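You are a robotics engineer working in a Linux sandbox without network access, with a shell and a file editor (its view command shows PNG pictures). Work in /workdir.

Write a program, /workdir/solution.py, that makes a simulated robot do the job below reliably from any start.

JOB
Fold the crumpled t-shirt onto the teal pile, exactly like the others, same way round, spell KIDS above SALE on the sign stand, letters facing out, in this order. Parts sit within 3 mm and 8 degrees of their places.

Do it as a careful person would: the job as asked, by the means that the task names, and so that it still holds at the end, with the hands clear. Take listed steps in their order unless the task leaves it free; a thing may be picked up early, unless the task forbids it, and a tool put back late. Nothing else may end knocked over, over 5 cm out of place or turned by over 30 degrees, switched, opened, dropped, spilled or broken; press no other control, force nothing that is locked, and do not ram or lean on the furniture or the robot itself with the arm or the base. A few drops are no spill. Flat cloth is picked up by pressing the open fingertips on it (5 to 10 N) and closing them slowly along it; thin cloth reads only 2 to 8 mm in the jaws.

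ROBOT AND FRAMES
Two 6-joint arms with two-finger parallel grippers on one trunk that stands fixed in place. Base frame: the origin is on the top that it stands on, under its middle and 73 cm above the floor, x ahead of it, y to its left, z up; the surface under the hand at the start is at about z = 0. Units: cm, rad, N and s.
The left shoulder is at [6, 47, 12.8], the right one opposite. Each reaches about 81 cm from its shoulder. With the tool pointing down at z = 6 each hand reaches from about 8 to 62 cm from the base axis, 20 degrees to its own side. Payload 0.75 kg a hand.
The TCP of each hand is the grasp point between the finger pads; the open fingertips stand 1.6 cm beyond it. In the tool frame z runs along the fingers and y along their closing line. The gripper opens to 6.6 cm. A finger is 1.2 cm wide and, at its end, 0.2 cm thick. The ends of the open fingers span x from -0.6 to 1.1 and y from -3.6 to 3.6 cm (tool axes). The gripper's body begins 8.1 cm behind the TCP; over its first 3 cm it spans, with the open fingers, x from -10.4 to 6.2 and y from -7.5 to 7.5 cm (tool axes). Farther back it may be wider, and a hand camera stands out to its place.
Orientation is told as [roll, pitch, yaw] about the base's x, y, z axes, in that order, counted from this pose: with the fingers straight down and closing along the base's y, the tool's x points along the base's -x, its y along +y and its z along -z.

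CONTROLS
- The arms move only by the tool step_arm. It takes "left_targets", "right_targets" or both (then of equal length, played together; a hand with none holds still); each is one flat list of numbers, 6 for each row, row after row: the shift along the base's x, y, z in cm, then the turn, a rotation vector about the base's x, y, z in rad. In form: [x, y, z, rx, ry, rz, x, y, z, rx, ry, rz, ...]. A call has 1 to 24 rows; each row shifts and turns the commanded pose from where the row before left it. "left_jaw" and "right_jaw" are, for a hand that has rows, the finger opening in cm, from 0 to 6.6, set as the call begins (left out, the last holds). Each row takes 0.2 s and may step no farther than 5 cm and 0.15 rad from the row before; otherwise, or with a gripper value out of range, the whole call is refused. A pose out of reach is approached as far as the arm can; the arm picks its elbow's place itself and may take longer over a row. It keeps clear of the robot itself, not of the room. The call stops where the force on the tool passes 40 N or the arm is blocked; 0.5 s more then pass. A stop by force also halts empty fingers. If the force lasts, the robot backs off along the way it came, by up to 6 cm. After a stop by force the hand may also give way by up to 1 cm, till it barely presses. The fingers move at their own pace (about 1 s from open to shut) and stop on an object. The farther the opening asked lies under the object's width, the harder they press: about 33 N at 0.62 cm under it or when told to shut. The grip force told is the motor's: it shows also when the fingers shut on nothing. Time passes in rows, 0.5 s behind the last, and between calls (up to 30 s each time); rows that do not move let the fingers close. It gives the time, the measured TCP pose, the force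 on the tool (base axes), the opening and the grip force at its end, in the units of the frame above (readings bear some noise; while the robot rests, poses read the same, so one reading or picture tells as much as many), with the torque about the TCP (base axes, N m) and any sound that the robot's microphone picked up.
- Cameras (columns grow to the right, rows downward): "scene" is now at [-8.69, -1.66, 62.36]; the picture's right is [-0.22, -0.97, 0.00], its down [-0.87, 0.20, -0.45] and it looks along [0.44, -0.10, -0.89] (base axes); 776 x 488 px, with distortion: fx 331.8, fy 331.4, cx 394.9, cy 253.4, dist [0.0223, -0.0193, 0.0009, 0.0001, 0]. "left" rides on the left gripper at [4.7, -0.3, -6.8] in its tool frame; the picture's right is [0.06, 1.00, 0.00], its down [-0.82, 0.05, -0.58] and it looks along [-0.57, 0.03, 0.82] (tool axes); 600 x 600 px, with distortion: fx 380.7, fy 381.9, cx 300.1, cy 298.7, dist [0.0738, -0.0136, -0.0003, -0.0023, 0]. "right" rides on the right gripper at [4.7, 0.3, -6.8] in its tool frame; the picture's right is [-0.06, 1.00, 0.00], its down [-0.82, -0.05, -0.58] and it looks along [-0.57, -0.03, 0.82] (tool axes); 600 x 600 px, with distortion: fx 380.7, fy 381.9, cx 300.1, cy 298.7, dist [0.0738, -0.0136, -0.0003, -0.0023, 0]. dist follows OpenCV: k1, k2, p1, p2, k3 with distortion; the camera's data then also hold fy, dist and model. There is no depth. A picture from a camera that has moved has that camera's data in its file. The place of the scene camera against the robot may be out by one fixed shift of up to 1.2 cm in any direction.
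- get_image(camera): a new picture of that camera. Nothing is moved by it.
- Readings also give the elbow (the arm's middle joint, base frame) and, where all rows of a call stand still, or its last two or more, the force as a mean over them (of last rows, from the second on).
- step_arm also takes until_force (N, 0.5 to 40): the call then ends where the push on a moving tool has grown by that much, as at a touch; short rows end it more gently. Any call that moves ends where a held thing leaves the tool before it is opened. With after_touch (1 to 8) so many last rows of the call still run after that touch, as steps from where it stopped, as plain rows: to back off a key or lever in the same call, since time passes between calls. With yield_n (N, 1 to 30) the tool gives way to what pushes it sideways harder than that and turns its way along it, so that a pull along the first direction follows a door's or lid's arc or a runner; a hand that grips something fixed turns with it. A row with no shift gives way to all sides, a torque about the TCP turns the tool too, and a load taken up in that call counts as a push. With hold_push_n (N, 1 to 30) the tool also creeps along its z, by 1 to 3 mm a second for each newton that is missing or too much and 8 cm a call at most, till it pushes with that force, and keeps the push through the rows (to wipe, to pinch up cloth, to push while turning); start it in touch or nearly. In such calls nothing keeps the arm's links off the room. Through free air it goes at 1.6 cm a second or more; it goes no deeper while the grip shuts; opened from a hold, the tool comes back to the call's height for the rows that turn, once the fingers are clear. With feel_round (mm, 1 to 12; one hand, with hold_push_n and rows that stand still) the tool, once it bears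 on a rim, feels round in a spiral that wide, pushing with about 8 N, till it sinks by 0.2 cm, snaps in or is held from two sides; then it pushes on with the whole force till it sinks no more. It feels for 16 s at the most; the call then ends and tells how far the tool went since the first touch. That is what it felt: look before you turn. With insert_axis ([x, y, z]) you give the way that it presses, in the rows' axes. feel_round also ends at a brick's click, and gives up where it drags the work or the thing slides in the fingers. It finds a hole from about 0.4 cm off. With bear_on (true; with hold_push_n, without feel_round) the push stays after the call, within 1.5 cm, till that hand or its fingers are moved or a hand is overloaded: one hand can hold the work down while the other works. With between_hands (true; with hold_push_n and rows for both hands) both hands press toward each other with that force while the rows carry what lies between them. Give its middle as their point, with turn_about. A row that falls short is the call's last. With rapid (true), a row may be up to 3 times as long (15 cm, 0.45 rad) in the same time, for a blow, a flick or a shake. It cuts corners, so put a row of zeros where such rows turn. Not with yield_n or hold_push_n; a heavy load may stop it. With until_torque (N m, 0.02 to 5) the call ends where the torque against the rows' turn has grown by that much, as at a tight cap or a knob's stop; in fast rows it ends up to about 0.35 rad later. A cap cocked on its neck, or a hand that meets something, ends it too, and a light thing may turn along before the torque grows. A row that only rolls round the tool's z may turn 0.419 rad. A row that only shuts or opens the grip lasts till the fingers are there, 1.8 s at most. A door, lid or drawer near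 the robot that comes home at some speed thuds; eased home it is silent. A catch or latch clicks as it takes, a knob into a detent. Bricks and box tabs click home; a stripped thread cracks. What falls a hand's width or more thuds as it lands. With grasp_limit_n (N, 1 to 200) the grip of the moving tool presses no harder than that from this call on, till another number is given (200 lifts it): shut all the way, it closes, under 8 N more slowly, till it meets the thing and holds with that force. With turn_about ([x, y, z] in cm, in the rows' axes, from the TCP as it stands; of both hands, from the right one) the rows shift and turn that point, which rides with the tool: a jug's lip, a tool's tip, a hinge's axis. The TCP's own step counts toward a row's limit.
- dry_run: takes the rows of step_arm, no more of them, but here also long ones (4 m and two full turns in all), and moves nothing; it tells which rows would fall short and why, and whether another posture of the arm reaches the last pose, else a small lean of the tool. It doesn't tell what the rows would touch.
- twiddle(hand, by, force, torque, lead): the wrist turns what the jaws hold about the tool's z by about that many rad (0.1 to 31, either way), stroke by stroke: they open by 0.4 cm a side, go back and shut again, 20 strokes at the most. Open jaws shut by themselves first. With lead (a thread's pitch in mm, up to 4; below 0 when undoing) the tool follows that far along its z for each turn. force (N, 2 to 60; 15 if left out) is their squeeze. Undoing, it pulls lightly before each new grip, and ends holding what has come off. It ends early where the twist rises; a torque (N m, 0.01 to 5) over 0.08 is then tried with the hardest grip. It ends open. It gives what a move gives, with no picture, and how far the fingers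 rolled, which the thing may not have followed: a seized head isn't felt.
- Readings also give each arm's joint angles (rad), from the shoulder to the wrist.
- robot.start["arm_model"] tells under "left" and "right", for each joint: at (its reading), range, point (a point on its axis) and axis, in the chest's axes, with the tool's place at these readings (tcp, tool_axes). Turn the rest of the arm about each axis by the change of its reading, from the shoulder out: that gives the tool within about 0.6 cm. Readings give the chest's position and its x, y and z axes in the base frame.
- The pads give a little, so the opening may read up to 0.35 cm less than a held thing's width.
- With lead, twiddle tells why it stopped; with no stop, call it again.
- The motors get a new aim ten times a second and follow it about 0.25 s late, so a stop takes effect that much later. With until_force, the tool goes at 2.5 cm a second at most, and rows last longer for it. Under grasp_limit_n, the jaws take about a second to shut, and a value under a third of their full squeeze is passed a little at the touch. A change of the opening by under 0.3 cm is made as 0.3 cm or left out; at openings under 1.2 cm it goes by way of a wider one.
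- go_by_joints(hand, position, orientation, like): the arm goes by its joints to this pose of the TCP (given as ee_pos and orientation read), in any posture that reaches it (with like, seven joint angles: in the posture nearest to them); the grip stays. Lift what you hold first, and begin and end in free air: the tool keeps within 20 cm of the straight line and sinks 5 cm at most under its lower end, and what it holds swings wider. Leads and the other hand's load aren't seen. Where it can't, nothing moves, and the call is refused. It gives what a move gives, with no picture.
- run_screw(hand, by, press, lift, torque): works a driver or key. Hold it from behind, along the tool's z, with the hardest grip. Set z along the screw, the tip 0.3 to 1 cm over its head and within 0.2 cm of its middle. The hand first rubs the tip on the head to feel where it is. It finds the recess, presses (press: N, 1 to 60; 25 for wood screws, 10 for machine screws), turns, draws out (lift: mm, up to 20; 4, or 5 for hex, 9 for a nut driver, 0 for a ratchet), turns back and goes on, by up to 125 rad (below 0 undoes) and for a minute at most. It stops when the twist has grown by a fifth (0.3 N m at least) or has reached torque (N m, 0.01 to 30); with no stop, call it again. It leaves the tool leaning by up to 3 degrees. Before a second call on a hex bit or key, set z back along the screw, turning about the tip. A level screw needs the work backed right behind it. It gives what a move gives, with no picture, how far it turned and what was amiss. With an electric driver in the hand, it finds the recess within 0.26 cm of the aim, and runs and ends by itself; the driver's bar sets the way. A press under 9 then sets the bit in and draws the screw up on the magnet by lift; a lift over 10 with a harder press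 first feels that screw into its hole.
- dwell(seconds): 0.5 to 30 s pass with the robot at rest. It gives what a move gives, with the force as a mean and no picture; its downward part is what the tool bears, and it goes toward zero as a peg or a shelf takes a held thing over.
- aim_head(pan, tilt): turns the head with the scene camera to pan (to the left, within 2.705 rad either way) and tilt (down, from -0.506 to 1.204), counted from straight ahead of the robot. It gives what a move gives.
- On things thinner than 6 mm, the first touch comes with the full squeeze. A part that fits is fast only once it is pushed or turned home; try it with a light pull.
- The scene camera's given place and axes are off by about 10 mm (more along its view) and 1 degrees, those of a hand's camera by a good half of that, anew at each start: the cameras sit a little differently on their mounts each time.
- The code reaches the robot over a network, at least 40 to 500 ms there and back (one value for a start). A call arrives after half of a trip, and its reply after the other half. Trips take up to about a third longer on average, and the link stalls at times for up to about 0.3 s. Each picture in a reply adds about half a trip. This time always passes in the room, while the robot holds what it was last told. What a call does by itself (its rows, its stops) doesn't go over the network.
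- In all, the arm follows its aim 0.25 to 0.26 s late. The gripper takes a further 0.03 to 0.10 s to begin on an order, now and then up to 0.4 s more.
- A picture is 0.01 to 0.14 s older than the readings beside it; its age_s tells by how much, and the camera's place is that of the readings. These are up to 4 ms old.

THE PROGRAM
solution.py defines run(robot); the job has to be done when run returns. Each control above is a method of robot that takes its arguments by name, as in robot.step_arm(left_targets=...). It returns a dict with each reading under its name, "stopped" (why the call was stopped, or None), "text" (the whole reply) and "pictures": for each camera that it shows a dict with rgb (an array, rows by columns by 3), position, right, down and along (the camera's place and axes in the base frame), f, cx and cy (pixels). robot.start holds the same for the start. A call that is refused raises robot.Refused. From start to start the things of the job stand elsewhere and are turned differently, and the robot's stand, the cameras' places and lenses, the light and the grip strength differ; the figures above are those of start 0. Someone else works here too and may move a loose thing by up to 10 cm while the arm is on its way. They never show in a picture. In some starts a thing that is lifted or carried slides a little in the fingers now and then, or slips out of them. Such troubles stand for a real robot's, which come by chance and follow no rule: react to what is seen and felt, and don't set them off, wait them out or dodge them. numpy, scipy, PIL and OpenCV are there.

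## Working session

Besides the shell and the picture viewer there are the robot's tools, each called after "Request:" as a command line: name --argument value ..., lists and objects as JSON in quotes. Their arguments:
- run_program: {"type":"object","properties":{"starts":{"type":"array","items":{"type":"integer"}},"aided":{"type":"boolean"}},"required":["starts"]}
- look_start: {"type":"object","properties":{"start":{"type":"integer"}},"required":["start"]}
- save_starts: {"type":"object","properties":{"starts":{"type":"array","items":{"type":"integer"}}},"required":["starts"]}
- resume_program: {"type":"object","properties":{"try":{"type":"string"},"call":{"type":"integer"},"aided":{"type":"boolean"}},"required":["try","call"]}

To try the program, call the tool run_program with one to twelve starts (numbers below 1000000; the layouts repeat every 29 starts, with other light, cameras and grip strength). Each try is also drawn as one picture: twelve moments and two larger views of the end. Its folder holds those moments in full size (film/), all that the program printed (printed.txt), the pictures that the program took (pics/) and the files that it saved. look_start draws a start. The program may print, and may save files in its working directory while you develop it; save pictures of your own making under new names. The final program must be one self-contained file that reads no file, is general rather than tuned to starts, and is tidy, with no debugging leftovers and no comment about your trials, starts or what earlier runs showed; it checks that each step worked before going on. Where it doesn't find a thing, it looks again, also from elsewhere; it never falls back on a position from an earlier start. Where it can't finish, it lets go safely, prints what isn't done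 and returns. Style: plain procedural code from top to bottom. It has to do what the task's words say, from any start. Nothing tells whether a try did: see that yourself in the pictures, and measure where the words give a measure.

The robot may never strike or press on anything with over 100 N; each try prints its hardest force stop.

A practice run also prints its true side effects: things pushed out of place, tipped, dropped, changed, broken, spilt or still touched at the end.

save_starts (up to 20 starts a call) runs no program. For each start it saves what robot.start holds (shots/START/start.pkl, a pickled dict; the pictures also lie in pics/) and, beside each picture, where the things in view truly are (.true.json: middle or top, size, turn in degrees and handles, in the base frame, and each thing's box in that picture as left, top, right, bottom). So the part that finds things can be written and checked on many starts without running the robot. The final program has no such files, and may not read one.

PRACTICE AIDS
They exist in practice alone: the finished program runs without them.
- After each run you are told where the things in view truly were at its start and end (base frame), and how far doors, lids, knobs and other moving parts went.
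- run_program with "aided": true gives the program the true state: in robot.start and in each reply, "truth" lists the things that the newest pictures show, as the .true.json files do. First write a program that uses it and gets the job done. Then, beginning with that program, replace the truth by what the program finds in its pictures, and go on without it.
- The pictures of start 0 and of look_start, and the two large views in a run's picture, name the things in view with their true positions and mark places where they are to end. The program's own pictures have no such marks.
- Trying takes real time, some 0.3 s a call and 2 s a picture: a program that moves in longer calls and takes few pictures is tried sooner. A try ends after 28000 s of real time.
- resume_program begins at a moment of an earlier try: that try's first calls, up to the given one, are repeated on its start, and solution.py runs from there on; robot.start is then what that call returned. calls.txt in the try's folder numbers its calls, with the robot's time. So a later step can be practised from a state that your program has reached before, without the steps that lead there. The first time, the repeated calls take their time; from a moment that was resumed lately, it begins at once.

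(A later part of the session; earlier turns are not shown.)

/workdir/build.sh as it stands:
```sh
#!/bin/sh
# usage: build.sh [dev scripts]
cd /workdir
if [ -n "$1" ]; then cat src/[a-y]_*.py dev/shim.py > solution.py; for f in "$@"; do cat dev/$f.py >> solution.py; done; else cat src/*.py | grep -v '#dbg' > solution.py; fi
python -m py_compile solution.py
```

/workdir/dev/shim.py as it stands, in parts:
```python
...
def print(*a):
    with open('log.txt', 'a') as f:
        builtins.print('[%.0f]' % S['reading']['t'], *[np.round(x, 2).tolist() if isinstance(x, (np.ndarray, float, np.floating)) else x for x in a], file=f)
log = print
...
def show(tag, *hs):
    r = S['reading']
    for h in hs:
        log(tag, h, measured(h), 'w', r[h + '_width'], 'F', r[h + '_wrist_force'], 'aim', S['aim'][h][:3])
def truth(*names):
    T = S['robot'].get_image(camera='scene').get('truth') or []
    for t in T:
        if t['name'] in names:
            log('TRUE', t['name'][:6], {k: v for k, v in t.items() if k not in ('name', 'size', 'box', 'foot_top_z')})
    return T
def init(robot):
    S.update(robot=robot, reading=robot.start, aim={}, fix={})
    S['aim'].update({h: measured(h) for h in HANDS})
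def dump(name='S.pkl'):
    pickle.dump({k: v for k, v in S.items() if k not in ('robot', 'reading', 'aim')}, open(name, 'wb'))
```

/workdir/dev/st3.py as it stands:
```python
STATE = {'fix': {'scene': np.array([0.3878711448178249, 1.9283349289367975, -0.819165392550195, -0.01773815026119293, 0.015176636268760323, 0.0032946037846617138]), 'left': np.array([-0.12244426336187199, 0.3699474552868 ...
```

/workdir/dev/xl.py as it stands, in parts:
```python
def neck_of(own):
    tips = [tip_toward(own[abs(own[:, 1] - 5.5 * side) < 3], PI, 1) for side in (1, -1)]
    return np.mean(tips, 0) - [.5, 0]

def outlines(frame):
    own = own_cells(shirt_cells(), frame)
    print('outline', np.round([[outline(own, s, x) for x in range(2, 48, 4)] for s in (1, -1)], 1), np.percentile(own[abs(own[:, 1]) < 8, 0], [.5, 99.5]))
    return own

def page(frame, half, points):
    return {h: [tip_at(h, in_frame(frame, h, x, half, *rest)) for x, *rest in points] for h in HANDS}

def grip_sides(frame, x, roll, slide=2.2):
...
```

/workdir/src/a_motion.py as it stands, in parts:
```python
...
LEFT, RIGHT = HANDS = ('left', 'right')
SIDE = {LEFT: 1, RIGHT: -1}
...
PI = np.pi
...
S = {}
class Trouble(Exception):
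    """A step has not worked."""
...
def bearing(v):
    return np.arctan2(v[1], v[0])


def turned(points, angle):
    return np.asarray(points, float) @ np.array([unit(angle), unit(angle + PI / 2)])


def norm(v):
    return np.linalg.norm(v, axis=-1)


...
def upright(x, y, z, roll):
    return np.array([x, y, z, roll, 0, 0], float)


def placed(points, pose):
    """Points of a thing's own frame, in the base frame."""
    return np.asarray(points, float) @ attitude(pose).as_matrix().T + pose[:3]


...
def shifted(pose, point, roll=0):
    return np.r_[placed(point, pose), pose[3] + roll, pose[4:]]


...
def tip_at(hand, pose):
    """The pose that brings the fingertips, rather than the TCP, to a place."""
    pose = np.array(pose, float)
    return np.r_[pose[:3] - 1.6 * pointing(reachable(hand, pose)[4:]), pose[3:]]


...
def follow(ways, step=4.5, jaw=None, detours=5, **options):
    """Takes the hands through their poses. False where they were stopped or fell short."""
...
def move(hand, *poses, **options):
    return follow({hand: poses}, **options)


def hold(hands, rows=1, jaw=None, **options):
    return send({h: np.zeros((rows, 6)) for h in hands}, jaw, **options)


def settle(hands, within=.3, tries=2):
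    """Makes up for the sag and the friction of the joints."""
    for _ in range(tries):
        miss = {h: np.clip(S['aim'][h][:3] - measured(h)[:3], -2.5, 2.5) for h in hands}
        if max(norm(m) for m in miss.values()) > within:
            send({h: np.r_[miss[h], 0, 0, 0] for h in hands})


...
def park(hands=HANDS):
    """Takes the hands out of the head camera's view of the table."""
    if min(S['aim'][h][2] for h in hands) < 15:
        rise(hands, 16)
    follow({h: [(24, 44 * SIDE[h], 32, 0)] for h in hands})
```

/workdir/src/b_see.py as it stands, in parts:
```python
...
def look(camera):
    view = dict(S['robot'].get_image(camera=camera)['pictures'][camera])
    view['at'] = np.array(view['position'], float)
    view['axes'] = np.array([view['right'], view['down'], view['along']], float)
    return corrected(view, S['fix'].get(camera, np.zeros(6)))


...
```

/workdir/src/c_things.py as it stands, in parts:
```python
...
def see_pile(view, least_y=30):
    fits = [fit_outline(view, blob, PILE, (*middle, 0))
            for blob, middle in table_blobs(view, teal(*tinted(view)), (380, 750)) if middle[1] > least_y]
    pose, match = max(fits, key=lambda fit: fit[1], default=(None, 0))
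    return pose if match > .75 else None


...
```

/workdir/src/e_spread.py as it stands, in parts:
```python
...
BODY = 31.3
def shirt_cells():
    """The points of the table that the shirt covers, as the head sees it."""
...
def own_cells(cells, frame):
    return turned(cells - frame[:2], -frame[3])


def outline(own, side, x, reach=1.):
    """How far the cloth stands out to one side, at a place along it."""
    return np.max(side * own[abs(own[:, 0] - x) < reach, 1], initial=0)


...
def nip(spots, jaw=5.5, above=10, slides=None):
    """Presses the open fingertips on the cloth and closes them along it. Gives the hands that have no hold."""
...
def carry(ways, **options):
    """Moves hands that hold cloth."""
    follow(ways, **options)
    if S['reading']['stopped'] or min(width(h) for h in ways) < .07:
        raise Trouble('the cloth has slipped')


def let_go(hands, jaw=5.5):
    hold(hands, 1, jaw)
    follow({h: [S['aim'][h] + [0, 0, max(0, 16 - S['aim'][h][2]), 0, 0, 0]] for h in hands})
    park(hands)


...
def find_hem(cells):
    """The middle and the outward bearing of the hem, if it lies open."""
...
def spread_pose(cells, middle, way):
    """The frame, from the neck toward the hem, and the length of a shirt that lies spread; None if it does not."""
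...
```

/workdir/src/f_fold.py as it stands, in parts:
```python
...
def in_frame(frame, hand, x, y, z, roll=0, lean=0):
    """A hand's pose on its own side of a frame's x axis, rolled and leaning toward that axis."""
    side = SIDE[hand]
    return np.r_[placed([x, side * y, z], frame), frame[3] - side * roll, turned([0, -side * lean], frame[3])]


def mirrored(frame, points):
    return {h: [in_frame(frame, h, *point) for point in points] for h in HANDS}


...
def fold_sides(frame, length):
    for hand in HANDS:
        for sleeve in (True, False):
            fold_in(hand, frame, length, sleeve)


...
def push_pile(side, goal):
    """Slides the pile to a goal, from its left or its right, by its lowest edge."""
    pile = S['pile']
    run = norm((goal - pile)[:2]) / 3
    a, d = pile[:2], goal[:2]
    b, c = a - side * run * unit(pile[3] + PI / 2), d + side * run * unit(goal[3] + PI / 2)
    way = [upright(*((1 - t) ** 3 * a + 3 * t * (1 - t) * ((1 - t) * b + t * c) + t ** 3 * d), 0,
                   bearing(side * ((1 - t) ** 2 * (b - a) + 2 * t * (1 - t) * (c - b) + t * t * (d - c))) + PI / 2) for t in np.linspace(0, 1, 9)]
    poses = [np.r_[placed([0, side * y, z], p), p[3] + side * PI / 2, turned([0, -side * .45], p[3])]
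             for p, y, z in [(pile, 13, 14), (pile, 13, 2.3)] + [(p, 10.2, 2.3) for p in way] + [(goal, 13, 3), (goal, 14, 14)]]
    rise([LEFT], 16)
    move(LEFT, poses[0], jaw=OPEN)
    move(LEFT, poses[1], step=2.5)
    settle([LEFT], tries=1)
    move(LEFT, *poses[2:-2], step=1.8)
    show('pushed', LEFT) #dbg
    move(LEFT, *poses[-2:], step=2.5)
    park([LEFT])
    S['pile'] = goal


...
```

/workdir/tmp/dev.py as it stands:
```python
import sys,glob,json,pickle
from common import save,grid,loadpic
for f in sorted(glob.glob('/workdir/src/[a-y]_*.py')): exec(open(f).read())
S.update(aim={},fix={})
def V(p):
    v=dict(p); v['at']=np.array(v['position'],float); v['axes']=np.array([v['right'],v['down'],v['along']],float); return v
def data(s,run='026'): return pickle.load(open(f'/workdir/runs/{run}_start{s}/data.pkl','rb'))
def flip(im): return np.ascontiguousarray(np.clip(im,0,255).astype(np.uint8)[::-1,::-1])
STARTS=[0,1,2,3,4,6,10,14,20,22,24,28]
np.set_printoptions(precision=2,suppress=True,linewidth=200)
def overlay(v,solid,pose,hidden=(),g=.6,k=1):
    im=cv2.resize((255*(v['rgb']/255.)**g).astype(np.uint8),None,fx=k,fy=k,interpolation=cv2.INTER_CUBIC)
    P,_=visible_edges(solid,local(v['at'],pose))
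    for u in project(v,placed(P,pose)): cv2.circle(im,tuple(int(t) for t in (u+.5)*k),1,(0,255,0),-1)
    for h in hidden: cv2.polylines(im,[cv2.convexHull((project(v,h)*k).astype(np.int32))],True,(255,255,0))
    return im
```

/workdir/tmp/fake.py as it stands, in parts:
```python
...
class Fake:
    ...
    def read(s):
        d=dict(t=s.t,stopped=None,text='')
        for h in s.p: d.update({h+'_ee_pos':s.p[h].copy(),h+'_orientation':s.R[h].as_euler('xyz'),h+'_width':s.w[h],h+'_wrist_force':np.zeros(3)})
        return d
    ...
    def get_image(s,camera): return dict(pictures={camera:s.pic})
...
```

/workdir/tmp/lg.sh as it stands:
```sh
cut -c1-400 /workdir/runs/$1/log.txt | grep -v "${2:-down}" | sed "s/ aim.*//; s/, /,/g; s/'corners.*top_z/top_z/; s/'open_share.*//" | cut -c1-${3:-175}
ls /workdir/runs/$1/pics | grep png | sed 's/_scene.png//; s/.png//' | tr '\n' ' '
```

```bash
cd /workdir/tmp; sh lg.sh 033_start3 'down\|^$' 200; cat tops2.py; cat raw.py
```

```text
[302] hem [57.79,-2.95] 0.03 1.01
[302] pose [14.19,-6.16,0.0,0.07] length 43.72 least 15.38 tips [-42.91,4.24] [-43.53,-5.14]
[311] nip left [25.08,12.98,2.23,0.07,0.01,0.01] w 0.28 F [-1.2,5.0,6.1]
[315] excess left 0.54
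[316] excess left -0.22
[316] over left [26.99,-5.93,3.1,0.08,-0.43,-0.15] w 0.28 F [-1.0,3.2,15.3]
[333] nip left [56.24,5.77,2.01,0.07,0.5,0.03] w 0.48 F [-6.5,8.2,4.4]
[335] over left [54.89,1.87,2.82,0.08,0.32,-0.29] w 0.48 F [-0.4,0.6,2.3]
[350] nip right [26.96,-21.23,2.01,0.07,-0.0,-0.01] w 0.0 F [-1.3,-3.9,6.5]
[364] nip right [27.25,-18.51,2.01,0.07,0.0,0.01] w 0.39 F [-2.6,-3.8,8.3]
[366] excess right 0.39
[367] excess right -0.04
[367] over right [27.23,-9.73,2.62,0.07,-0.49,-0.0] w 0.39 F [-3.2,-3.9,1.0]
[383] nip right [55.72,-16.46,1.81,0.08,-0.0,0.0] w 0.22 F [-8.7,-6.5,4.8]
[386] over right [55.55,-7.59,2.54,0.07,0.21,0.16] w 0.22 F [-8.5,-6.4,0.7]
[399] outline [[7.5,9.5,9.5,9.6,9.6,9.8,10.1,10.3,10.7,10.4,9.9,9.1],[8.8,9.1,9.2,9.0,9.3,9.6,9.6,9.6,9.7,9.7,9.2,0.0]] [1.71,44.99]
[399] frame [15.07,-6.16,0.0,0.08,0.0,0.0]
[399] TRUE teal t {'centre': [34.8,-4.3,0.8],top_z': 5.3,'own_corners': [[57.2,4.0,0.6],[55.5,-7.5,1.8],[22.1,-12.4,1.0],[26.9,-2.9,1.4]],'lies_open': 0.55,'neck': [15.5,-5.6,0.2]}
[399] edges 9.51 9.2
[412] nip left [20.19,0.72,2.59,-3.05,0.02,-0.19] w 0.39 F [-0.9,4.4,4.5]
[412] nip right [21.19,-11.96,1.98,3.23,-0.03,0.19] w 0.36 F [-1.1,-3.9,7.2]
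[419] over left [53.39,4.53,3.89,0.07,0.05,-0.74] w 0.36 F [-5.6,3.5,5.9]
[419] over right [54.66,-10.15,2.99,0.1,-0.08,0.72] w 0.28 F [-5.9,-2.6,2.0]
[427] outline [[0.0,0.0,0.0,0.0,0.0,0.0,11.3,11.5,11.6,11.6,11.6,10.7],[0.0,0.0,0.0,0.0,0.0,0.0,9.9,9.9,12.0,12.5,11.5,9.1]] [23.85,48.43]
[427] TRUE teal t {'centre': [48.0,-2.3,1.4],top_z': 4.5,'own_corners': [[56.7,6.1,0.7],[55.8,-6.4,1.6],[53.9,-11.9,3.6],[47.4,4.3,1.9]],'lies_open': 0.32,'neck': [59.4,-0.6,0.2]}
[436] STOP stopped in row 7 (left hand): F at 40 N  [] [32.73,51.66,2.08,1.57,-0.01,-0.44]
[436] pushed left [32.73,51.66,2.08,1.57,-0.01,-0.44] w 6.61 F [-1.2,0.4,0.3]
[443] pile [31.51,22.63,0.0,-0.04,0.0,0.0]
[443] TRUE folded {'centre': [30.9,23.2,3.1],'yaw': -94.0,'tilt': 0}
[443] TRUE folded {'centre': [30.9,22.7,1.0],'yaw': -95.0,'tilt': 0}
[443] edges 11.51 11.1
[453] nip left [56.45,5.83,2.73,0.07,0.31,-0.18] w 0.7 F [-4.9,4.0,3.3]
[453] nip right [57.56,-10.66,2.08,0.08,0.22,0.2] w 0.2 F [-4.1,-2.8,0.6]
[462] hang left [20.49,33.02,28.25,-1.61,-0.06,-1.01] w 0.62 F [1.7,-0.1,2.2]
[462] hang right [19.95,13.57,28.27,1.52,0.03,0.99] w 0.22 F [0.9,1.8,2.2]
[462] TRUE teal t {'centre': [19.6,26.9,16.1],top_z': 29.0,'own_corners': [[19.6,31.9,25.3],[31.4,30.8,4.3],[23.5,11.2,16.7],[18.7,33.4,17.7]],'lies_open': 0.18,'neck': [21.3,25.8,25.4]}
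[467] laid left [39.89,31.79,7.35,-0.04,-0.03,-0.71] w 0.62 F [-3.7,0.2,-1.0]
[467] laid right [38.81,12.76,7.45,-0.04,0.03,0.69] w 0.2 F [-6.6,-9.2,-0.3]
[474] TRUE teal t {'centre': [28.1,25.8,5.5],top_z': 9.3,'own_corners': [[38.4,30.9,5.0],[31.6,30.9,4.2],[33.2,11.2,0.3],[29.0,32.1,5.9]],'lies_open': 0.33,'neck': [39.9,24.6,4.6]}
[474] TRUE folded {'centre': [30.9,23.2,3.1],'yaw': -94.0,'tilt': 0}
[474] TRUE folded {'centre': [30.9,22.7,1.0],'yaw': -95.0,'tilt': 0}
230 231 232 240 242 248 261 269 276 278 284 298 299 300 310 315 316 325 326 327 337 338 341 345 347_left # usage: tops2.py res x0,x1,y0,y1 ncols RUN:start:i,j,k ...   (corrected camera, 10 cm ticks)
import sys,glob
from dev import *
res=float(sys.argv[1]); x0,x1,y0,y1=[float(v) for v in sys.argv[2].split(',')]; n=int(sys.argv[3]); rows=[]
for a in sys.argv[4:]:
    run,s,idx=a.split(':',2); d=f'/workdir/runs/{run}_start{s}'
    fs=sorted(glob.glob(d+'/pics/*scene.png'),key=lambda f:int(f.split('/')[-1].split('_')[0]))
    num=lambda f:int(f.split('/')[-1].split('_')[0])
    fs=eval('fs['+idx+']') if ':' in idx else [f for f in fs if num(f) in eval('['+idx+']')]
    try: fix=pickle.load(open(d+'/S.pkl','rb'))['fix']['scene']
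    except FileNotFoundError: fix=np.zeros(6)
    last=-9
    for f in fs:
        skip=':' in idx and num(f)==last+1; last=num(f)
        if skip: continue
        v=corrected(V(loadpic(f[:-4])),fix); im=flip(sample(v,level_grid((x0,x1),(y0,y1),.4,res)))
        H,W=im.shape[:2]
        for x in range(-100,100,10):
            for y in range(-100,100,10): cv2.circle(im,(int(W-1-(y-y0)/res),int(H-1-(x-x0)/res)),1,(255,0,0) if y else (255,255,255),-1)
        cv2.putText(im,f'{s}:{num(f)}',(2,12),0,.45,(255,255,0)); rows.append(im)
save('m',grid(rows,min(n,len(rows))))
# usage: raw.py scale ncols x0,x1,y0,y1 RUN:start:i,j,k
import sys,glob
from dev import *
k=float(sys.argv[1]); n=int(sys.argv[2]); x0,x1,y0,y1=[int(v) for v in sys.argv[3].split(',')]; rows=[]
for a in sys.argv[4:]:
    run,s,idx=a.split(':',2)
    for i in idx.split(','):
        f=glob.glob(f'/workdir/runs/{run}_start{s}/pics/{int(i):03d}_*.png')[0]
        im=cv2.resize(cv2.imread(f)[y0:y1,x0:x1,::-1],None,fx=k,fy=k,interpolation=cv2.INTER_AREA if k<1 else cv2.INTER_CUBIC)
        cv2.putText(im,f'{s}:{i}',(2,12),0,.45,(255,255,0)); rows.append(im)
save('m',grid(rows,min(n,len(rows))))
```

```bash
cd /workdir/tmp; python tops2.py 7 8,66,-32,36 4 033:3:248,261,269,284,298,310,326,345
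```

```text
(no output)
```

```bash
cd /workdir/tmp; python tops2.py .2 8,66,-32,36 4 033:3:248,261,269,284,298,310,326,345
```

```text
(no output)
```

View /workdir/tmp/m.png

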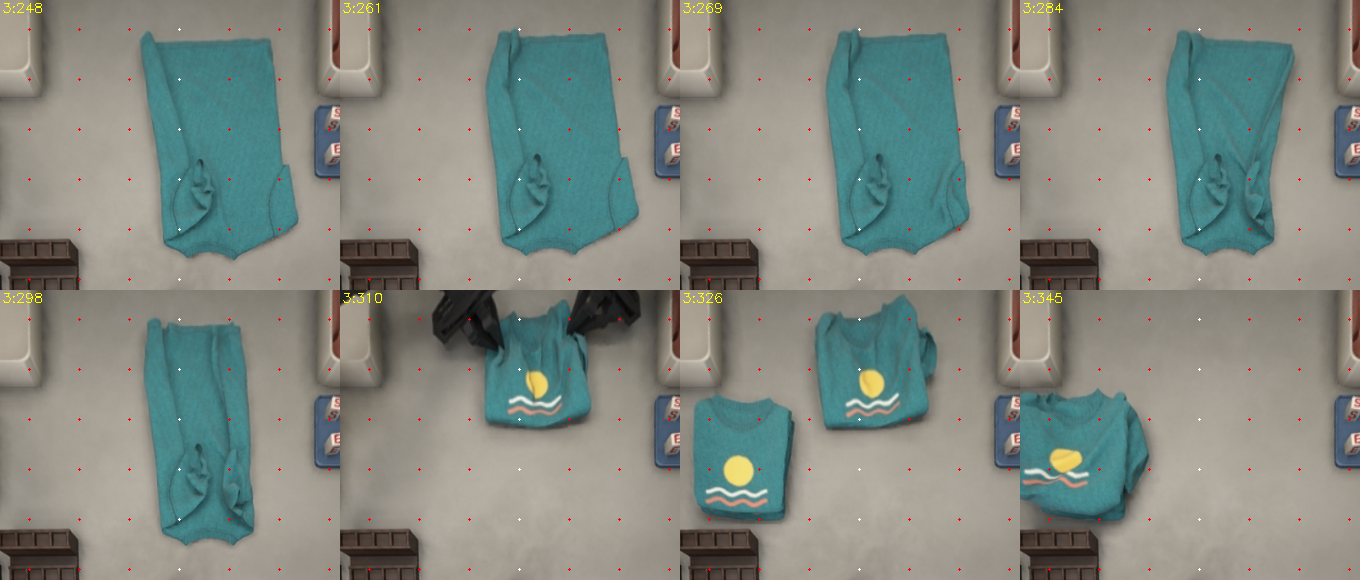

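```bash
cd /workdir/runs/033_start3; ls; ls film; sed -n '316,327p' calls.txt | cut -c1-420; cat ../../dev/x3.py | head -70 | tail -45; cat printed.txt | head -20
```

```text
S.pkl
calls.txt
film
film.png
log.txt
pics
printed.txt
solution.py
00_302s.png
01_303s.png
02_317s.png
03_343s.png
04_366s.png
05_375s.png
06_399s.png
07_419s.png
08_443s.png
09_443s.png
10_468s.png
11_479s.png
        raise Trouble('the edge cannot be picked up')
    start, end = np.array([x, edge - held]), np.array([goal, 2 * HALF - reach + held + (.7 if sleeve else -1)])
    arc = [(*(start + (end - start) * (1 - np.cos(t)) / 2), .4 + .8 * t / PI + .5 * np.sin(t) * (start - end)[1]) for t in np.arange(1, 9) * PI / 8]
    poses = [in_frame(frame, hand, *point) - [0, 0, 0, 0, .07 * i * sleeve, 0] for i, point in enumerate(arc)]
    carry({hand: [tip_at(hand, pose) for pose in poses]}, step=3)
    settle([hand], .4, 1)
    for _ in range(2 * sleeve):
        own = own_cells(shirt_cells(), frame)
        excess = np.mean([outline(own, side, x) for x in range(8, 15)]) - HALF - .2
        print('excess', hand, excess) #dbg
        if excess < .3:
            break
        carry({hand: [S['aim'][hand] + np.r_[turned([0, -side * min(1.7 * excess, 4)], frame[3]), 0, 0, 0, 0]]}, step=1.5)
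    show('over', hand) #dbg
    hold([hand], 1, 1.6)
    move(hand, S['aim'][hand] + np.r_[turned([0, -side * 2.5], frame[3]), 1, 0, 0, 0], S['aim'][hand] + np.r_[turned([0, -side * 3], frame[3]), 5, 0, 0, 0], step=1.5)
    let_go([hand], 3)

def run(robot):
    init(robot); S.update(STATE); dump()
    cells = shirt_cells()
    frame, length = spread_pose(cells, *find_hem(cells))
    fold_sides(frame, length)
    own = outlines(frame)
    neck, hem = placed([np.r_[neck_of(own), 0], [length - 4, (outline(own, 1, length - 4) - outline(own, -1, length - 4)) / 2, 0]], frame)
    frame = upright(*neck, bearing(hem - neck))
    print('frame', frame)
    truth('teal t-shirt')
    off, half = grip_sides(frame, 5.6, PI)
    R = (length + 1.5 - 2 * 5.6) / 2
    carry(page(shifted(frame, [0, off, 0]), half + .6, [(5.6 + R - R * np.cos(t), .6 + 1.6 * t / PI + (R - 1) * np.sin(t), PI - t, .5 if t < .5 else .75) for t in np.arange(1, 9) * PI / 8]), step=2.5)
    show('over', *HANDS); look('scene')
    hold(HANDS, 1, 2)
    follow(mirrored(frame, [(5.6 + 2 * R, 11, 6, 0, .7), (2 * R + 3, 14, 14, 0, .6)]), step=2)
    park()
    own = outlines(frame)
    truth('teal t-shirt')
    fold, end = np.percentile(own[abs(own[:, 1]) < 8, 0], [.5, 99.5])
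    x = end - 5.5
    off, half = grip_sides(frame, x, 0)
    look(LEFT); look(RIGHT)
    R = x - fold
    frame = shifted(frame, [0, off, 0])
    carry(page(frame, half + .5, [(x - R + R * np.cos(t), .6 + R * np.sin(t), t, .5 if t < .5 else .8) for t in np.arange(1, 5) * PI / 8] + [(fold, R + 7, PI / 2, 1)]), step=2.5)
    show('hang', *HANDS); look('scene'); truth('teal t-shirt')
```

```bash
cd /workdir/runs/033_start3; wc -l calls.txt; grep -n "" calls.txt | sed -n '1,3p;318,332p' | cut -c1-300; python - <<'E'
import cv2,numpy as np
ims=[cv2.imread(f'film/{n}') for n in ('07_419s.png','08_443s.png','10_468s.png','11_479s.png')]
print([i.shape for i in ims])
ims=[cv2.resize(i,None,fx=640/i.shape[1],fy=640/i.shape[1],interpolation=cv2.INTER_AREA) for i in ims]
cv2.imwrite('/workdir/tmp/m.png',np.vstack([np.hstack(ims[:2]),np.hstack(ims[2:])]))
E
```

```text
310 calls.txt
1:1 1.2 s aim_head
2:2 2.6 s step_arm
3:3 2.8 s get_image
[(400, 640, 3), (400, 640, 3), (400, 640, 3), (400, 640, 3)]
```

View /workdir/tmp/m.png

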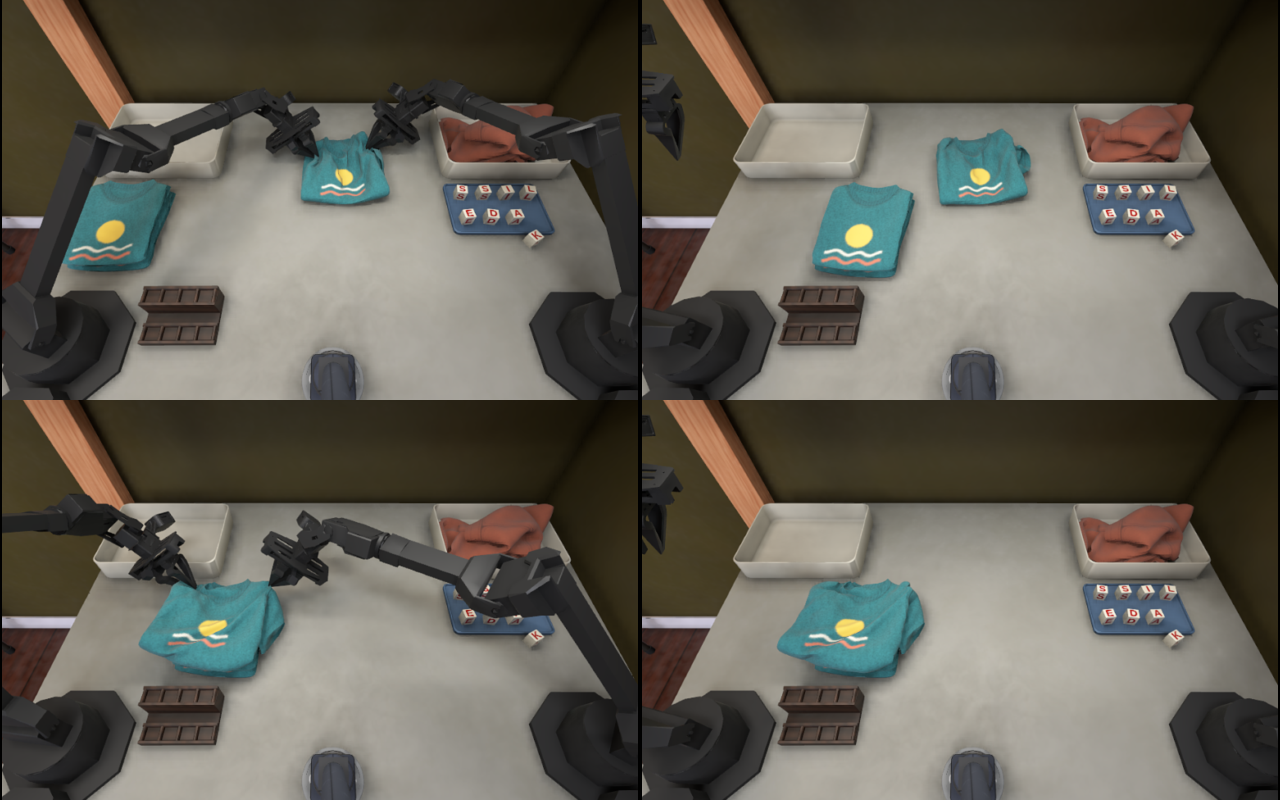

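```bash
cd /workdir/tmp; cat dry.py; cat fake.py | head -60; python - <<'E'
import glob,re
for s in (0,1,3,5,7,10,12,14,17,20,24,28):
    d=f'/workdir/runs/029_start{s}'
    L=open(d+'/log.txt').read().split('\n')
    t=[l for l in L if '] pose' in l]
    print(s,[re.sub(r'tips.*','',l) for l in t][-1:], sorted(int(f.split('/')[-1].split('_')[0]) for f in glob.glob(d+'/pics/*scene.png'))[-28:])
E
```

```text
# dry check of solution.py with a canned picture: dry.py RUN start picno
import sys,builtins
from fake import Fake,loadpic
import numpy as np
g={}; exec(open('/workdir/solution.py').read(),g)
pl=g['plan']
def chk(ways,step):
    t=pl(ways,step)
    for h in t:
        bad=[p for p in t[h] if not g['within_reach'](h,p[:3],g['reachable'](h,p)[None,4:])[0]]
        if bad: builtins.print('   BAD',h,len(bad),bad[len(bad)//2])
    return t
g['plan']=chk; g['dump']=lambda *a:0; g['truth']=lambda *a:0
g['print']=g['log']=lambda *a:builtins.print('[%.0f]'%g['S']['reading']['t'],*a)
g['show']=lambda tag,*hs:[builtins.print(tag,h,g['measured'](h)) for h in hs]
if len(sys.argv)>4: exec(sys.argv[4],g)
g['run'](Fake(loadpic(f'/workdir/runs/{sys.argv[1]}_start{sys.argv[2]}/pics/{int(sys.argv[3]):03d}_scene')))
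from dev import *
import dev
class Fake:
    def __init__(s,pic):
        s.pic=pic; s.t=0
        s.p={'left':np.array([24,44,32.]),'right':np.array([24,-44,32.])}; s.R={h:Rot.identity() for h in s.p}; s.w={h:6.6 for h in s.p}
        s.start=s.read()
    def read(s):
        d=dict(t=s.t,stopped=None,text='')
        for h in s.p: d.update({h+'_ee_pos':s.p[h].copy(),h+'_orientation':s.R[h].as_euler('xyz'),h+'_width':s.w[h],h+'_wrist_force':np.zeros(3)})
        return d
    def step_arm(s,**k):
        for h in s.p:
            if h+'_targets' in k:
                rows=np.reshape(k[h+'_targets'],(-1,6)); assert 1<=len(rows)<=24
                for r in rows:
                    assert norm(r[:3])<=5 and norm(r[3:])<=.15,(r,h)
                    s.p[h]=s.p[h]+r[:3]; s.R[h]=Rot.from_rotvec(r[3:])*s.R[h]
                if h+'_jaw' in k: s.w[h]=max(k[h+'_jaw'],.5)
        s.t+=.2*len(rows)+.7
        return s.read()
    def get_image(s,camera): return dict(pictures={camera:s.pic})
    def aim_head(s,**k): pass
def setup(pic):
    S.update(robot=Fake(pic),aim={},fix={}); S['reading']=S['robot'].start; S['aim'].update({h:measured(h) for h in HANDS})
    S['table']=np.median(sample(V(pic),level_grid((58,64),(-25,15),0,1)),(0,1)); S['pile']=upright(32,42,0,0); S['lane']=-5
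    dev.show=lambda tag,*hs:[print(tag,'%.0f'%S['reading']['t'],h,measured(h),S['aim'][h]-measured(h)) for h in hs]
0 ['[259] pose [23.8, 0.02, 0.0, -0.01] length 35.48 least 14.05 '] [100, 102, 106, 115, 117, 121, 130, 131, 138, 147, 148, 155, 156, 157, 166, 167, 173, 174, 175, 176, 188, 197, 198, 205, 207, 209, 211, 215]
1 ['[207] pose [22.17, 0.28, 0.0, -0.1] length 37.89 least 14.82 '] [82, 84, 88, 98, 100, 102, 106, 115, 116, 123, 133, 142, 143, 150, 151, 152, 153, 166, 175, 176, 184, 186, 190, 199, 208, 217, 230, 231]
3 ['[302] pose [14.19, -6.16, 0.0, 0.07] length 43.74 least 15.38 '] [179, 181, 185, 194, 196, 200, 208, 209, 215, 216, 217, 218, 226, 232, 246, 253, 259, 272, 273, 288, 289, 290, 299, 307, 309, 311, 315, 324]
5 ['[323] pose [23.53, 0.17, 0.0, 0.0] length 35.98 least 15.22 '] [56, 68, 78, 88, 89, 100, 109, 111, 113, 115, 119, 128, 130, 134, 143, 144, 151, 160, 161, 168, 169, 170, 179, 180, 186, 187, 188, 189]
7 ['[244] pose [20.52, -3.07, 0.0, -0.03] length 39.2 least 14.45 '] [98, 107, 109, 113, 122, 123, 130, 139, 140, 147, 148, 149, 158, 159, 166, 167, 168, 169, 181, 190, 191, 199, 201, 203, 207, 215, 217, 219]
10 ['[273] pose [23.69, 5.43, 0.0, -0.13] length 36.08 least 14.75 '] [81, 83, 85, 89, 98, 100, 104, 113, 115, 119, 128, 130, 134, 143, 144, 151, 152, 153, 162, 163, 169, 170, 171, 172, 184, 193, 194, 201]
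12 ['[228] pose [21.52, -10.39, 0.0, 0.21] length 38.55 least 10.95 '] [117, 118, 125, 134, 135, 142, 143, 144, 153, 154, 160, 161, 162, 163, 175, 184, 185, 193, 195, 197, 199, 203, 211, 213, 217, 225, 227, 229]
14 ['[217] pose [20.22, 6.48, 0.0, -0.18] length 40.54 least 13.05 '] [69, 70, 80, 82, 86, 96, 98, 102, 111, 112, 119, 128, 129, 136, 137, 138, 147, 148, 154, 155, 156, 157, 165, 167, 173, 187, 196, 205]
17 ['[254] pose [22.7, -1.8, 0.0, 0.07] length 36.4 least 14.49 '] [98, 100, 102, 106, 115, 117, 121, 130, 131, 138, 147, 148, 155, 156, 157, 166, 167, 173, 174, 175, 176, 188, 197, 198, 206, 208, 212, 220]
20 ['[282] pose [13.96, -4.56, 0.0, 0.03] length 43.91 least 14.99 '] [156, 158, 162, 171, 173, 177, 186, 187, 193, 194, 195, 196, 203, 209, 222, 230, 236, 249, 250, 265, 266, 267, 277, 285, 287, 289, 293, 303]
24 ['[309] pose [20.77, -1.57, 0.0, -0.09] length 38.9 least 14.89 '] [93, 102, 104, 108, 116, 118, 122, 131, 133, 137, 146, 148, 150, 152, 156, 165, 167, 171, 180, 181, 188, 197, 198, 204, 205, 206, 215, 216]
28 ['[188] pose [22.78, -2.02, 0.0, -0.04] length 37.94 least 14.62 '] [83, 87, 97, 99, 103, 112, 113, 120, 129, 130, 137, 138, 139, 148, 149, 157, 158, 168, 178, 190, 199, 200, 208, 210, 212, 216, 224, 226]
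```

```bash
cd /workdir/tmp; python tops2.py .25 8,66,-34,30 6 029:0:176 029:1:153 029:3:218 029:5:189 029:7:169 029:10:172 029:12:163 029:14:157 029:17:176 029:20:196 029:24:206 029:28:158
```

```text
(no output)
```

View /workdir/tmp/m.png

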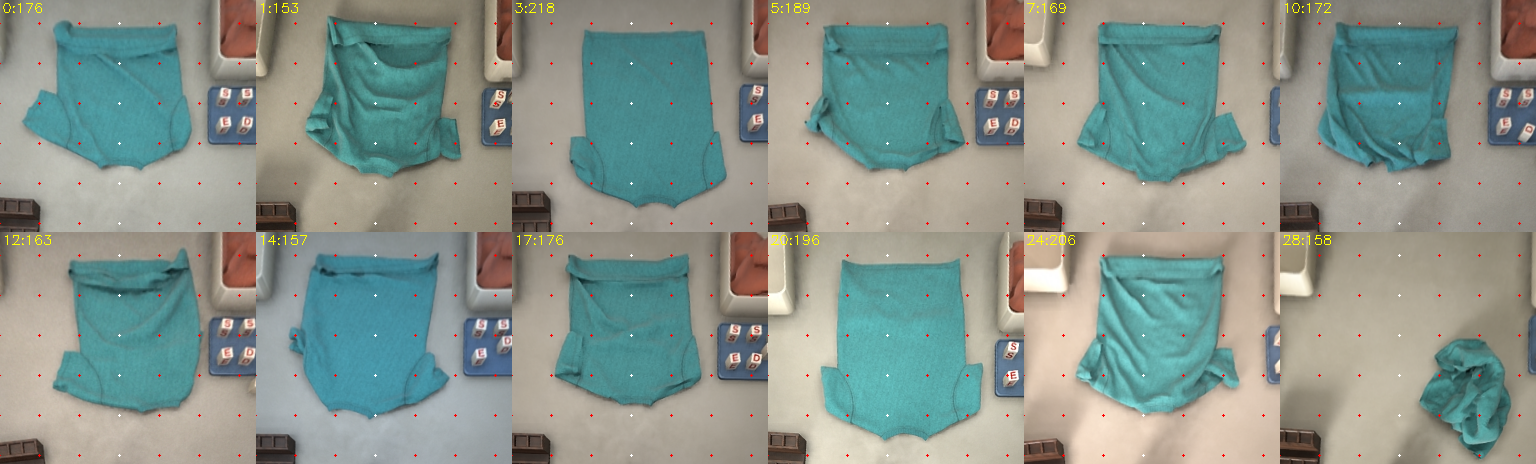

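```bash
cd /workdir; cat > dev/x5.py <<'E'

HALF = 8.2

def fold_in(hand, frame, length, sleeve):
    side = SIDE[hand]
    for attempt in range(3):
        own = own_cells(shirt_cells(), frame) * [1, side]
        if sleeve:
            x = goal = S['sx']
            edge = reach = outline(own, 1, x)
        else:
            near = own[norm(own - own[own.sum(1).argmax()]) < 5]
            x, edge = np.percentile(near, 85, 0) - [1.3, -.6]
            goal, reach = length - 1.7, BODY / 2
        held = 2.4 + .3 * attempt
        spot = in_frame(frame, hand, x, edge - held + 2, 0, 0, .06 * attempt)
        if not nip({hand: spot}, 4, 8, {hand: turned([0, -2 * side], frame[3])}):
            break
        let_go([hand])
    else:
        raise Trouble('the edge cannot be picked up')
    start, end = np.array([x, edge - held]), np.array([goal, 2 * HALF - reach + held + (.7 if sleeve else -.1)])
    arc = [(*(start + (end - start) * (1 - np.cos(t)) / 2), .4 + .8 * t / PI + .5 * np.sin(t) * (start - end)[1]) for t in np.arange(1, 9) * PI / 8]
    poses = [in_frame(frame, hand, *point) - [0, 0, 0, 0, .07 * i * sleeve, 0] for i, point in enumerate(arc)]
    carry({hand: [tip_at(hand, pose) for pose in poses]}, step=3)
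    settle([hand], .4, 1)
    for _ in range(2 * sleeve):
        own = own_cells(shirt_cells(), frame)
        excess = np.mean([outline(own, side, x) for x in range(8, 15)]) - HALF - .2
        print('excess', hand, excess) #dbg
        if excess < .3:
            break
        carry({hand: [S['aim'][hand] + np.r_[turned([0, -side * min(1.7 * excess, 4)], frame[3]), 0, 0, 0, 0]]}, step=1.5)
    show('over', hand) #dbg
    hold([hand], 1, 1.6)
    move(hand, S['aim'][hand] + np.r_[turned([0, -side * 1.5], frame[3]), 4, 0, 0, 0], step=1.5)
    let_go([hand], 3)

def run(robot):
    init(robot); S.update(STATE); dump()
    S['sx'] = 12 if robot.get_image(camera='scene').get('truth') else 14.5
    print('variant', S['sx'], time.time())
    cells = shirt_cells()
    frame, length = spread_pose(cells, *find_hem(cells))
    fold_sides(frame, length)
    own = outlines(frame)
    length = np.percentile(own[abs(own[:, 1]) < 2, 0], 99.5)
    neck, hem = placed([np.r_[neck_of(own), 0], [length, (outline(own, 1, length - 4) - outline(own, -1, length - 4)) / 2, 0]], frame)
    frame, length = upright(*neck, bearing(hem - neck)), norm(hem - neck)
    print('frame', frame, length)
    truth('teal t-shirt')
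    x = length - 3.4
    off, half = grip_sides(frame, x, 0)
    R = (x - 5.2) / 2
    carry(page(frame, half + .4, [(x - R + R * np.cos(t), .6 + 2 * t / PI + (R - 1) * np.sin(t), t, .5 if t < .5 else .75) for t in np.arange(1, 9) * PI / 8]), step=2.5)
    show('over', *HANDS); look('scene')
    hold(HANDS, 1, 2)
    follow(mirrored(frame, [(5.2, 11, 6.5, PI, .7), (8, 14, 14, PI, .6)]), step=2)
    park()
    own = outlines(frame)
    truth('teal t-shirt')
    home = S['pile']
    push_pile(1, upright(min(home[0], 32), frame[1] + 26, 0, 0))
    S['pile'] = pile = see_pile(look('scene'), 10)
    print('pile', pile); truth('folded teal t-shirt')
    fold = np.percentile(own[abs(own[:, 1]) < 8, 0], 99.5) - .8
    x = 5.4
    off, half = grip_sides(frame, x, PI)
    R = fold - x
    frame = shifted(frame, [0, off, 0])
    carry(page(frame, half + .5, [(x + R - R * np.cos(t), .6 + R * np.sin(t), PI - t, .5 if t < .5 else .8) for t in np.arange(1, 5) * PI / 8] + [(fold, R + 7.5, PI / 2, 1)]), step=2.5)
    start = -fold / 2
    carry(page(pile, half + .5, [(start + .5, R + 7.5, PI / 2, 1)]), step=2.5)
    settle(HANDS, tries=1)
    show('hang', *HANDS); look('scene'); truth('teal t-shirt')
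    carry(page(pile, half + .5, [(start + .5, R + 4, PI / 2, 1)] + [(start + R * np.cos(t) * (1 - .1 * np.sin(2 * t)), 6.2 + (R - 2.5) * np.sin(t) * (1 - .1 * np.sin(2 * t)), t, .9 if t else .7) for t in np.arange(3, -1, -1) * PI / 8]), step=2)
    settle(HANDS, tries=1)
    show('laid', *HANDS); look('scene')
    hold(HANDS, 1, 2)
    follow(mirrored(pile, [(start + R, 11, 9.5, 0, .7), (start + R - 2, 14, 16, 0, .6)]), step=2)
    park()
    truth('teal t-shirt', 'folded teal t-shirt')
    move(LEFT, (pile[0] + 3, pile[1], 26, 0)); look(LEFT)
    park()
    print('end', time.time())
E
sed -i 's/(pile, 13, 2.3)\] + \[(p, 10.2, 2.3)/(pile, 13, 2.7)] + [(p, 10.2, 2.7)/' src/f_fold.py
./build.sh st3 xl x5; cd tmp; python dry.py 033 3 230 "see_pile=lambda *a: upright(32,20,0,0)
_o=outline
def outline(own,side,x,reach=1.):
    return _o(own,side,x,reach) if S['reading']['t']<60 else 9." 2>&1 | cut -c1-150 | tail -42
```

```text
[12] excess left 11.405279712782118
[13] excess left 11.405279712782118
over left [ 29.9  -13.75   2.66   0.07  -0.21  -0.51]
down left [55.17 11.58  3.4   0.07  0.25  0.02]
nip left [55.32  9.59  3.4   0.07  0.25  0.02]
over left [55.28  0.57  2.57  0.07  0.37 -0.34]
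down right [ 29.9  -22.07   3.4    0.07  -0.     0.  ]
nip right [ 29.75 -20.07   3.4    0.07  -0.     0.  ]
[51] excess right 9.320000435848328
[53] excess right 9.320000435848328
over right [28.95  0.83  2.61  0.07 -0.49 -0.  ]
down right [ 56.12 -17.92   3.4    0.07   0.05   0.  ]
nip right [ 55.97 -15.93   3.4    0.07   0.05   0.  ]
over right [55.91 -6.44  2.7   0.07  0.26  0.21]
[80] outline [[9. 9. 9. 9. 9. 9. 9. 9. 9. 9. 9. 9.]
 [9. 9. 9. 9. 9. 9. 9. 9. 9. 9. 9. 9.]] [ 0.79 43.69]
[80] frame [14.17 -6.17  0.    0.07  0.    0.  ] 43.467904155693795
[80] edges 9.0 9.0
down left [52.46  4.82  3.4   0.07  0.31 -0.18]
down right [ 54.39 -11.28   3.4    0.07   0.08   0.21]
nip left [52.6   3.03  3.4   0.07  0.31 -0.18]
nip right [54.25 -9.49  3.4   0.07  0.08  0.21]
over left [18.82  1.61  4.33 -3.07  0.04 -0.7 ]
over right [ 19.96 -13.15   4.34   3.22  -0.07   0.7 ]
[106] outline [[9. 9. 9. 9. 9. 9. 9. 9. 9. 9. 9. 9.]
 [9. 9. 9. 9. 9. 9. 9. 9. 9. 9. 9. 9.]] [ 0.79 43.69]
pushed left [32.   30.03  2.7   1.57 -0.   -0.45]
[123] pile [32. 20.  0.  0.  0.  0.]
[123] edges 9.0 9.0
down left [18.96  2.3   3.4  -3.07  0.01 -0.2 ]
down right [ 20.16 -13.83   3.4    3.22  -0.01   0.2 ]
nip left [19.09  0.51  3.4  -3.07  0.01 -0.2 ]
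nip right [ 20.03 -12.04   3.4    3.22  -0.01   0.2 ]
   BAD left 4 [56.24  4.82 44.47 -1.5   0.19 -1.04]
   BAD left 5 [55.27  5.37 45.86 -1.5   0.31 -1.12]
   BAD right 1 [11.05 12.18 45.86  1.57  0.    1.  ]
hang left [11.05 27.82 45.86 -1.57 -0.   -1.  ]
hang right [11.05 12.18 45.86  1.57  0.    1.  ]
   BAD right 1 [11.05 12.18 45.86  1.57  0.    1.  ]
laid left [48.05 27.5   7.42 -0.   -0.   -0.7 ]
laid right [47.69 12.25  7.1  -0.    0.2   0.89]
[171] end 1798290729.01149
```

Request:
resume_program --try "029_start3" --call 194 --aided true

```text
start 3: the program ran to its end; ended at 480 s after 119 calls; force stops 1, the hardest at 40 N; side effects: sale tee pile was pushed out of place; picture: runs/034_start3/film.png
truly, at the start (base frame, cm): teal t-shirt middle [32.8, -4.9, 3.0], its own corners (two of the hem, then the upper outer ends) [[32.0, 2.2, 0.2], [32.6, -3.3, 0.1], [22.6, -8.5, 0.1], [40.3, 1.1, 0.1]], the middle of its top edge [30.1, -13.6, 0.4], 20% lying open; sign stand middle [36.2, 25.8, 2.7], turned -87.0 degrees; letter block middle [39.9, -35.4, 2.0], turned -87.0 degrees; letter block middle [33.1, -40.6, 2.0], turned -87.0 degrees; letter block middle [39.9, -45.8, 2.0], turned -99.0 degrees; letter block middle [33.1, -30.2, 2.0], turned -83.0 degrees; letter block middle [27.8, -43.1, 1.5], turned -61.0 degrees; letter block middle [39.9, -40.6, 2.0], turned -83.0 degrees; letter block middle [33.1, -35.4, 2.0], turned -99.0 degrees; letter block middle [39.9, -30.2, 2.0], turned -99.0 degrees; folded teal t-shirt middle [31.9, 46.6, 3.1], turned -88.0 degrees; folded teal t-shirt middle [32.3, 46.3, 1.0], turned -89.0 degrees; letter tray middle [36.5, -38.0, 0.6], turned -90.0 degrees; sorting tub middle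 [56.5, 42.0, 3.0], turned -90.0 degrees; orange shorts middle [56.7, -42.9, 3.6], its own corners (two of the hem, then the upper outer ends) [[61.5, -46.9, 0.5], [59.5, -35.9, 0.5], [61.8, -34.2, 3.0], [65.8, -47.2, 0.9]], the middle of its top edge [57.5, -34.4, 4.9], 19% lying open; sorting tub middle [56.5, -42.0, 3.0], turned -90.0 degrees
truly, at the end (base frame, cm): teal t-shirt middle [28.6, 18.6, 4.9], its own corners (two of the hem, then the upper outer ends) [[41.6, 30.1, 4.6], [39.8, 10.6, 4.3], [36.5, 14.6, 5.2], [19.2, 16.6, 0.9]], the middle of its top edge [31.1, 10.9, 4.8], 34% lying open; sign stand middle [10.8, 27.9, 2.7], turned -90.0 degrees; letter block middle [39.9, -35.4, 2.0], turned -87.0 degrees; letter block middle [33.1, -40.6, 2.0], turned -87.0 degrees; letter block middle [39.9, -45.8, 2.0], turned -99.0 degrees; letter block middle [33.1, -30.2, 2.0], turned -83.0 degrees; letter block middle [27.8, -43.1, 1.5], turned -61.0 degrees; letter block middle [39.9, -40.6, 2.0], turned -83.0 degrees; letter block middle [33.1, -35.4, 2.0], turned -99.0 degrees; letter block middle [39.9, -30.2, 2.0], turned -99.0 degrees; letter tray middle [36.5, -38.0, 0.6], turned -90.0 degrees; folded teal t-shirt middle [31.1, 22.6, 3.1], turned -92.0 degrees; folded teal t-shirt middle [31.3, 22.1, 1.0], turned -96.0 degrees; sorting tub middle [56.5, 42.0, 3.0], turned -90.0 degrees; orange shorts middle [56.7, -42.9, 3.6], its own corners (two of the hem, then the upper outer ends) [[61.5, -46.9, 0.5], [59.5, -35.9, 0.5], [61.8, -34.2, 3.0], [65.8, -47.2, 0.9]], the middle of its top edge [57.5, -34.4, 4.9], 19% lying open; sorting tub middle [56.5, -42.0, 3.0], turned -90.0 degrees
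```

Request:
resume_program --try "029_start3" --call 194 --aided false

```text
start 3: the program crashed; ended at 410 s after 76 calls; force stops 0; side effects: sale tee is still touched; picture: runs/035_start3/film.png
truly, at the start (base frame, cm): teal t-shirt middle [32.8, -4.9, 3.0], its own corners (two of the hem, then the upper outer ends) [[32.0, 2.2, 0.2], [32.6, -3.3, 0.1], [22.6, -8.5, 0.1], [40.3, 1.1, 0.1]], the middle of its top edge [30.1, -13.6, 0.4], 20% lying open; sign stand middle [36.2, 25.8, 2.7], turned -87.0 degrees; letter block middle [39.9, -35.4, 2.0], turned -87.0 degrees; letter block middle [33.1, -40.6, 2.0], turned -87.0 degrees; letter block middle [39.9, -45.8, 2.0], turned -99.0 degrees; letter block middle [33.1, -30.2, 2.0], turned -83.0 degrees; letter block middle [27.8, -43.1, 1.5], turned -61.0 degrees; letter block middle [39.9, -40.6, 2.0], turned -83.0 degrees; letter block middle [33.1, -35.4, 2.0], turned -99.0 degrees; letter block middle [39.9, -30.2, 2.0], turned -99.0 degrees; folded teal t-shirt middle [31.9, 46.6, 3.1], turned -88.0 degrees; folded teal t-shirt middle [32.3, 46.3, 1.0], turned -89.0 degrees; letter tray middle [36.5, -38.0, 0.6], turned -90.0 degrees; sorting tub middle [56.5, 42.0, 3.0], turned -90.0 degrees; orange shorts middle [56.7, -42.9, 3.6], its own corners (two of the hem, then the upper outer ends) [[61.5, -46.9, 0.5], [59.5, -35.9, 0.5], [61.8, -34.2, 3.0], [65.8, -47.2, 0.9]], the middle of its top edge [57.5, -34.4, 4.9], 19% lying open; sorting tub middle [56.5, -42.0, 3.0], turned -90.0 degrees
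truly, at the end (base frame, cm): teal t-shirt middle [34.9, -4.4, 1.0], its own corners (two of the hem, then the upper outer ends) [[56.5, 2.5, 0.7], [54.7, -6.9, 1.6], [22.9, -10.8, 1.9], [29.0, -3.4, 2.9]], the middle of its top edge [15.5, -5.1, 0.2], 49% lying open; sign stand middle [10.8, 27.9, 2.7], turned -90.0 degrees; letter block middle [39.9, -35.4, 2.0], turned -87.0 degrees; letter block middle [33.1, -40.6, 2.0], turned -87.0 degrees; letter block middle [39.9, -45.8, 2.0], turned -99.0 degrees; letter block middle [33.1, -30.2, 2.0], turned -83.0 degrees; letter block middle [27.8, -43.1, 1.5], turned -61.0 degrees; letter block middle [39.9, -40.6, 2.0], turned -83.0 degrees; letter block middle [33.1, -35.4, 2.0], turned -99.0 degrees; letter block middle [39.9, -30.2, 2.0], turned -99.0 degrees; sorting tub middle [56.5, -42.0, 3.0], turned -90.0 degrees; orange shorts middle [56.7, -42.9, 3.6], its own corners (two of the hem, then the upper outer ends) [[61.5, -46.9, 0.5], [59.5, -35.9, 0.5], [61.8, -34.2, 3.0], [65.8, -47.2, 0.9]], the middle of its top edge [57.5, -34.4, 4.9], 19% lying open; letter tray middle [36.5, -38.0, 0.6], turned -90.0 degrees; sorting tub middle [56.5, 42.0, 3.0], turned -90.0 degrees
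Traceback (most recent call last):
  File "solution.py", line 1066, in run
    off, half = grip_sides(frame, x, 0)
                ~~~~~~~~~~^^^^^^^^^^^^^
  File "solution.py", line 1012, in grip_sides
    raise Trouble('sides')
<run_path>.Trouble: sides
```

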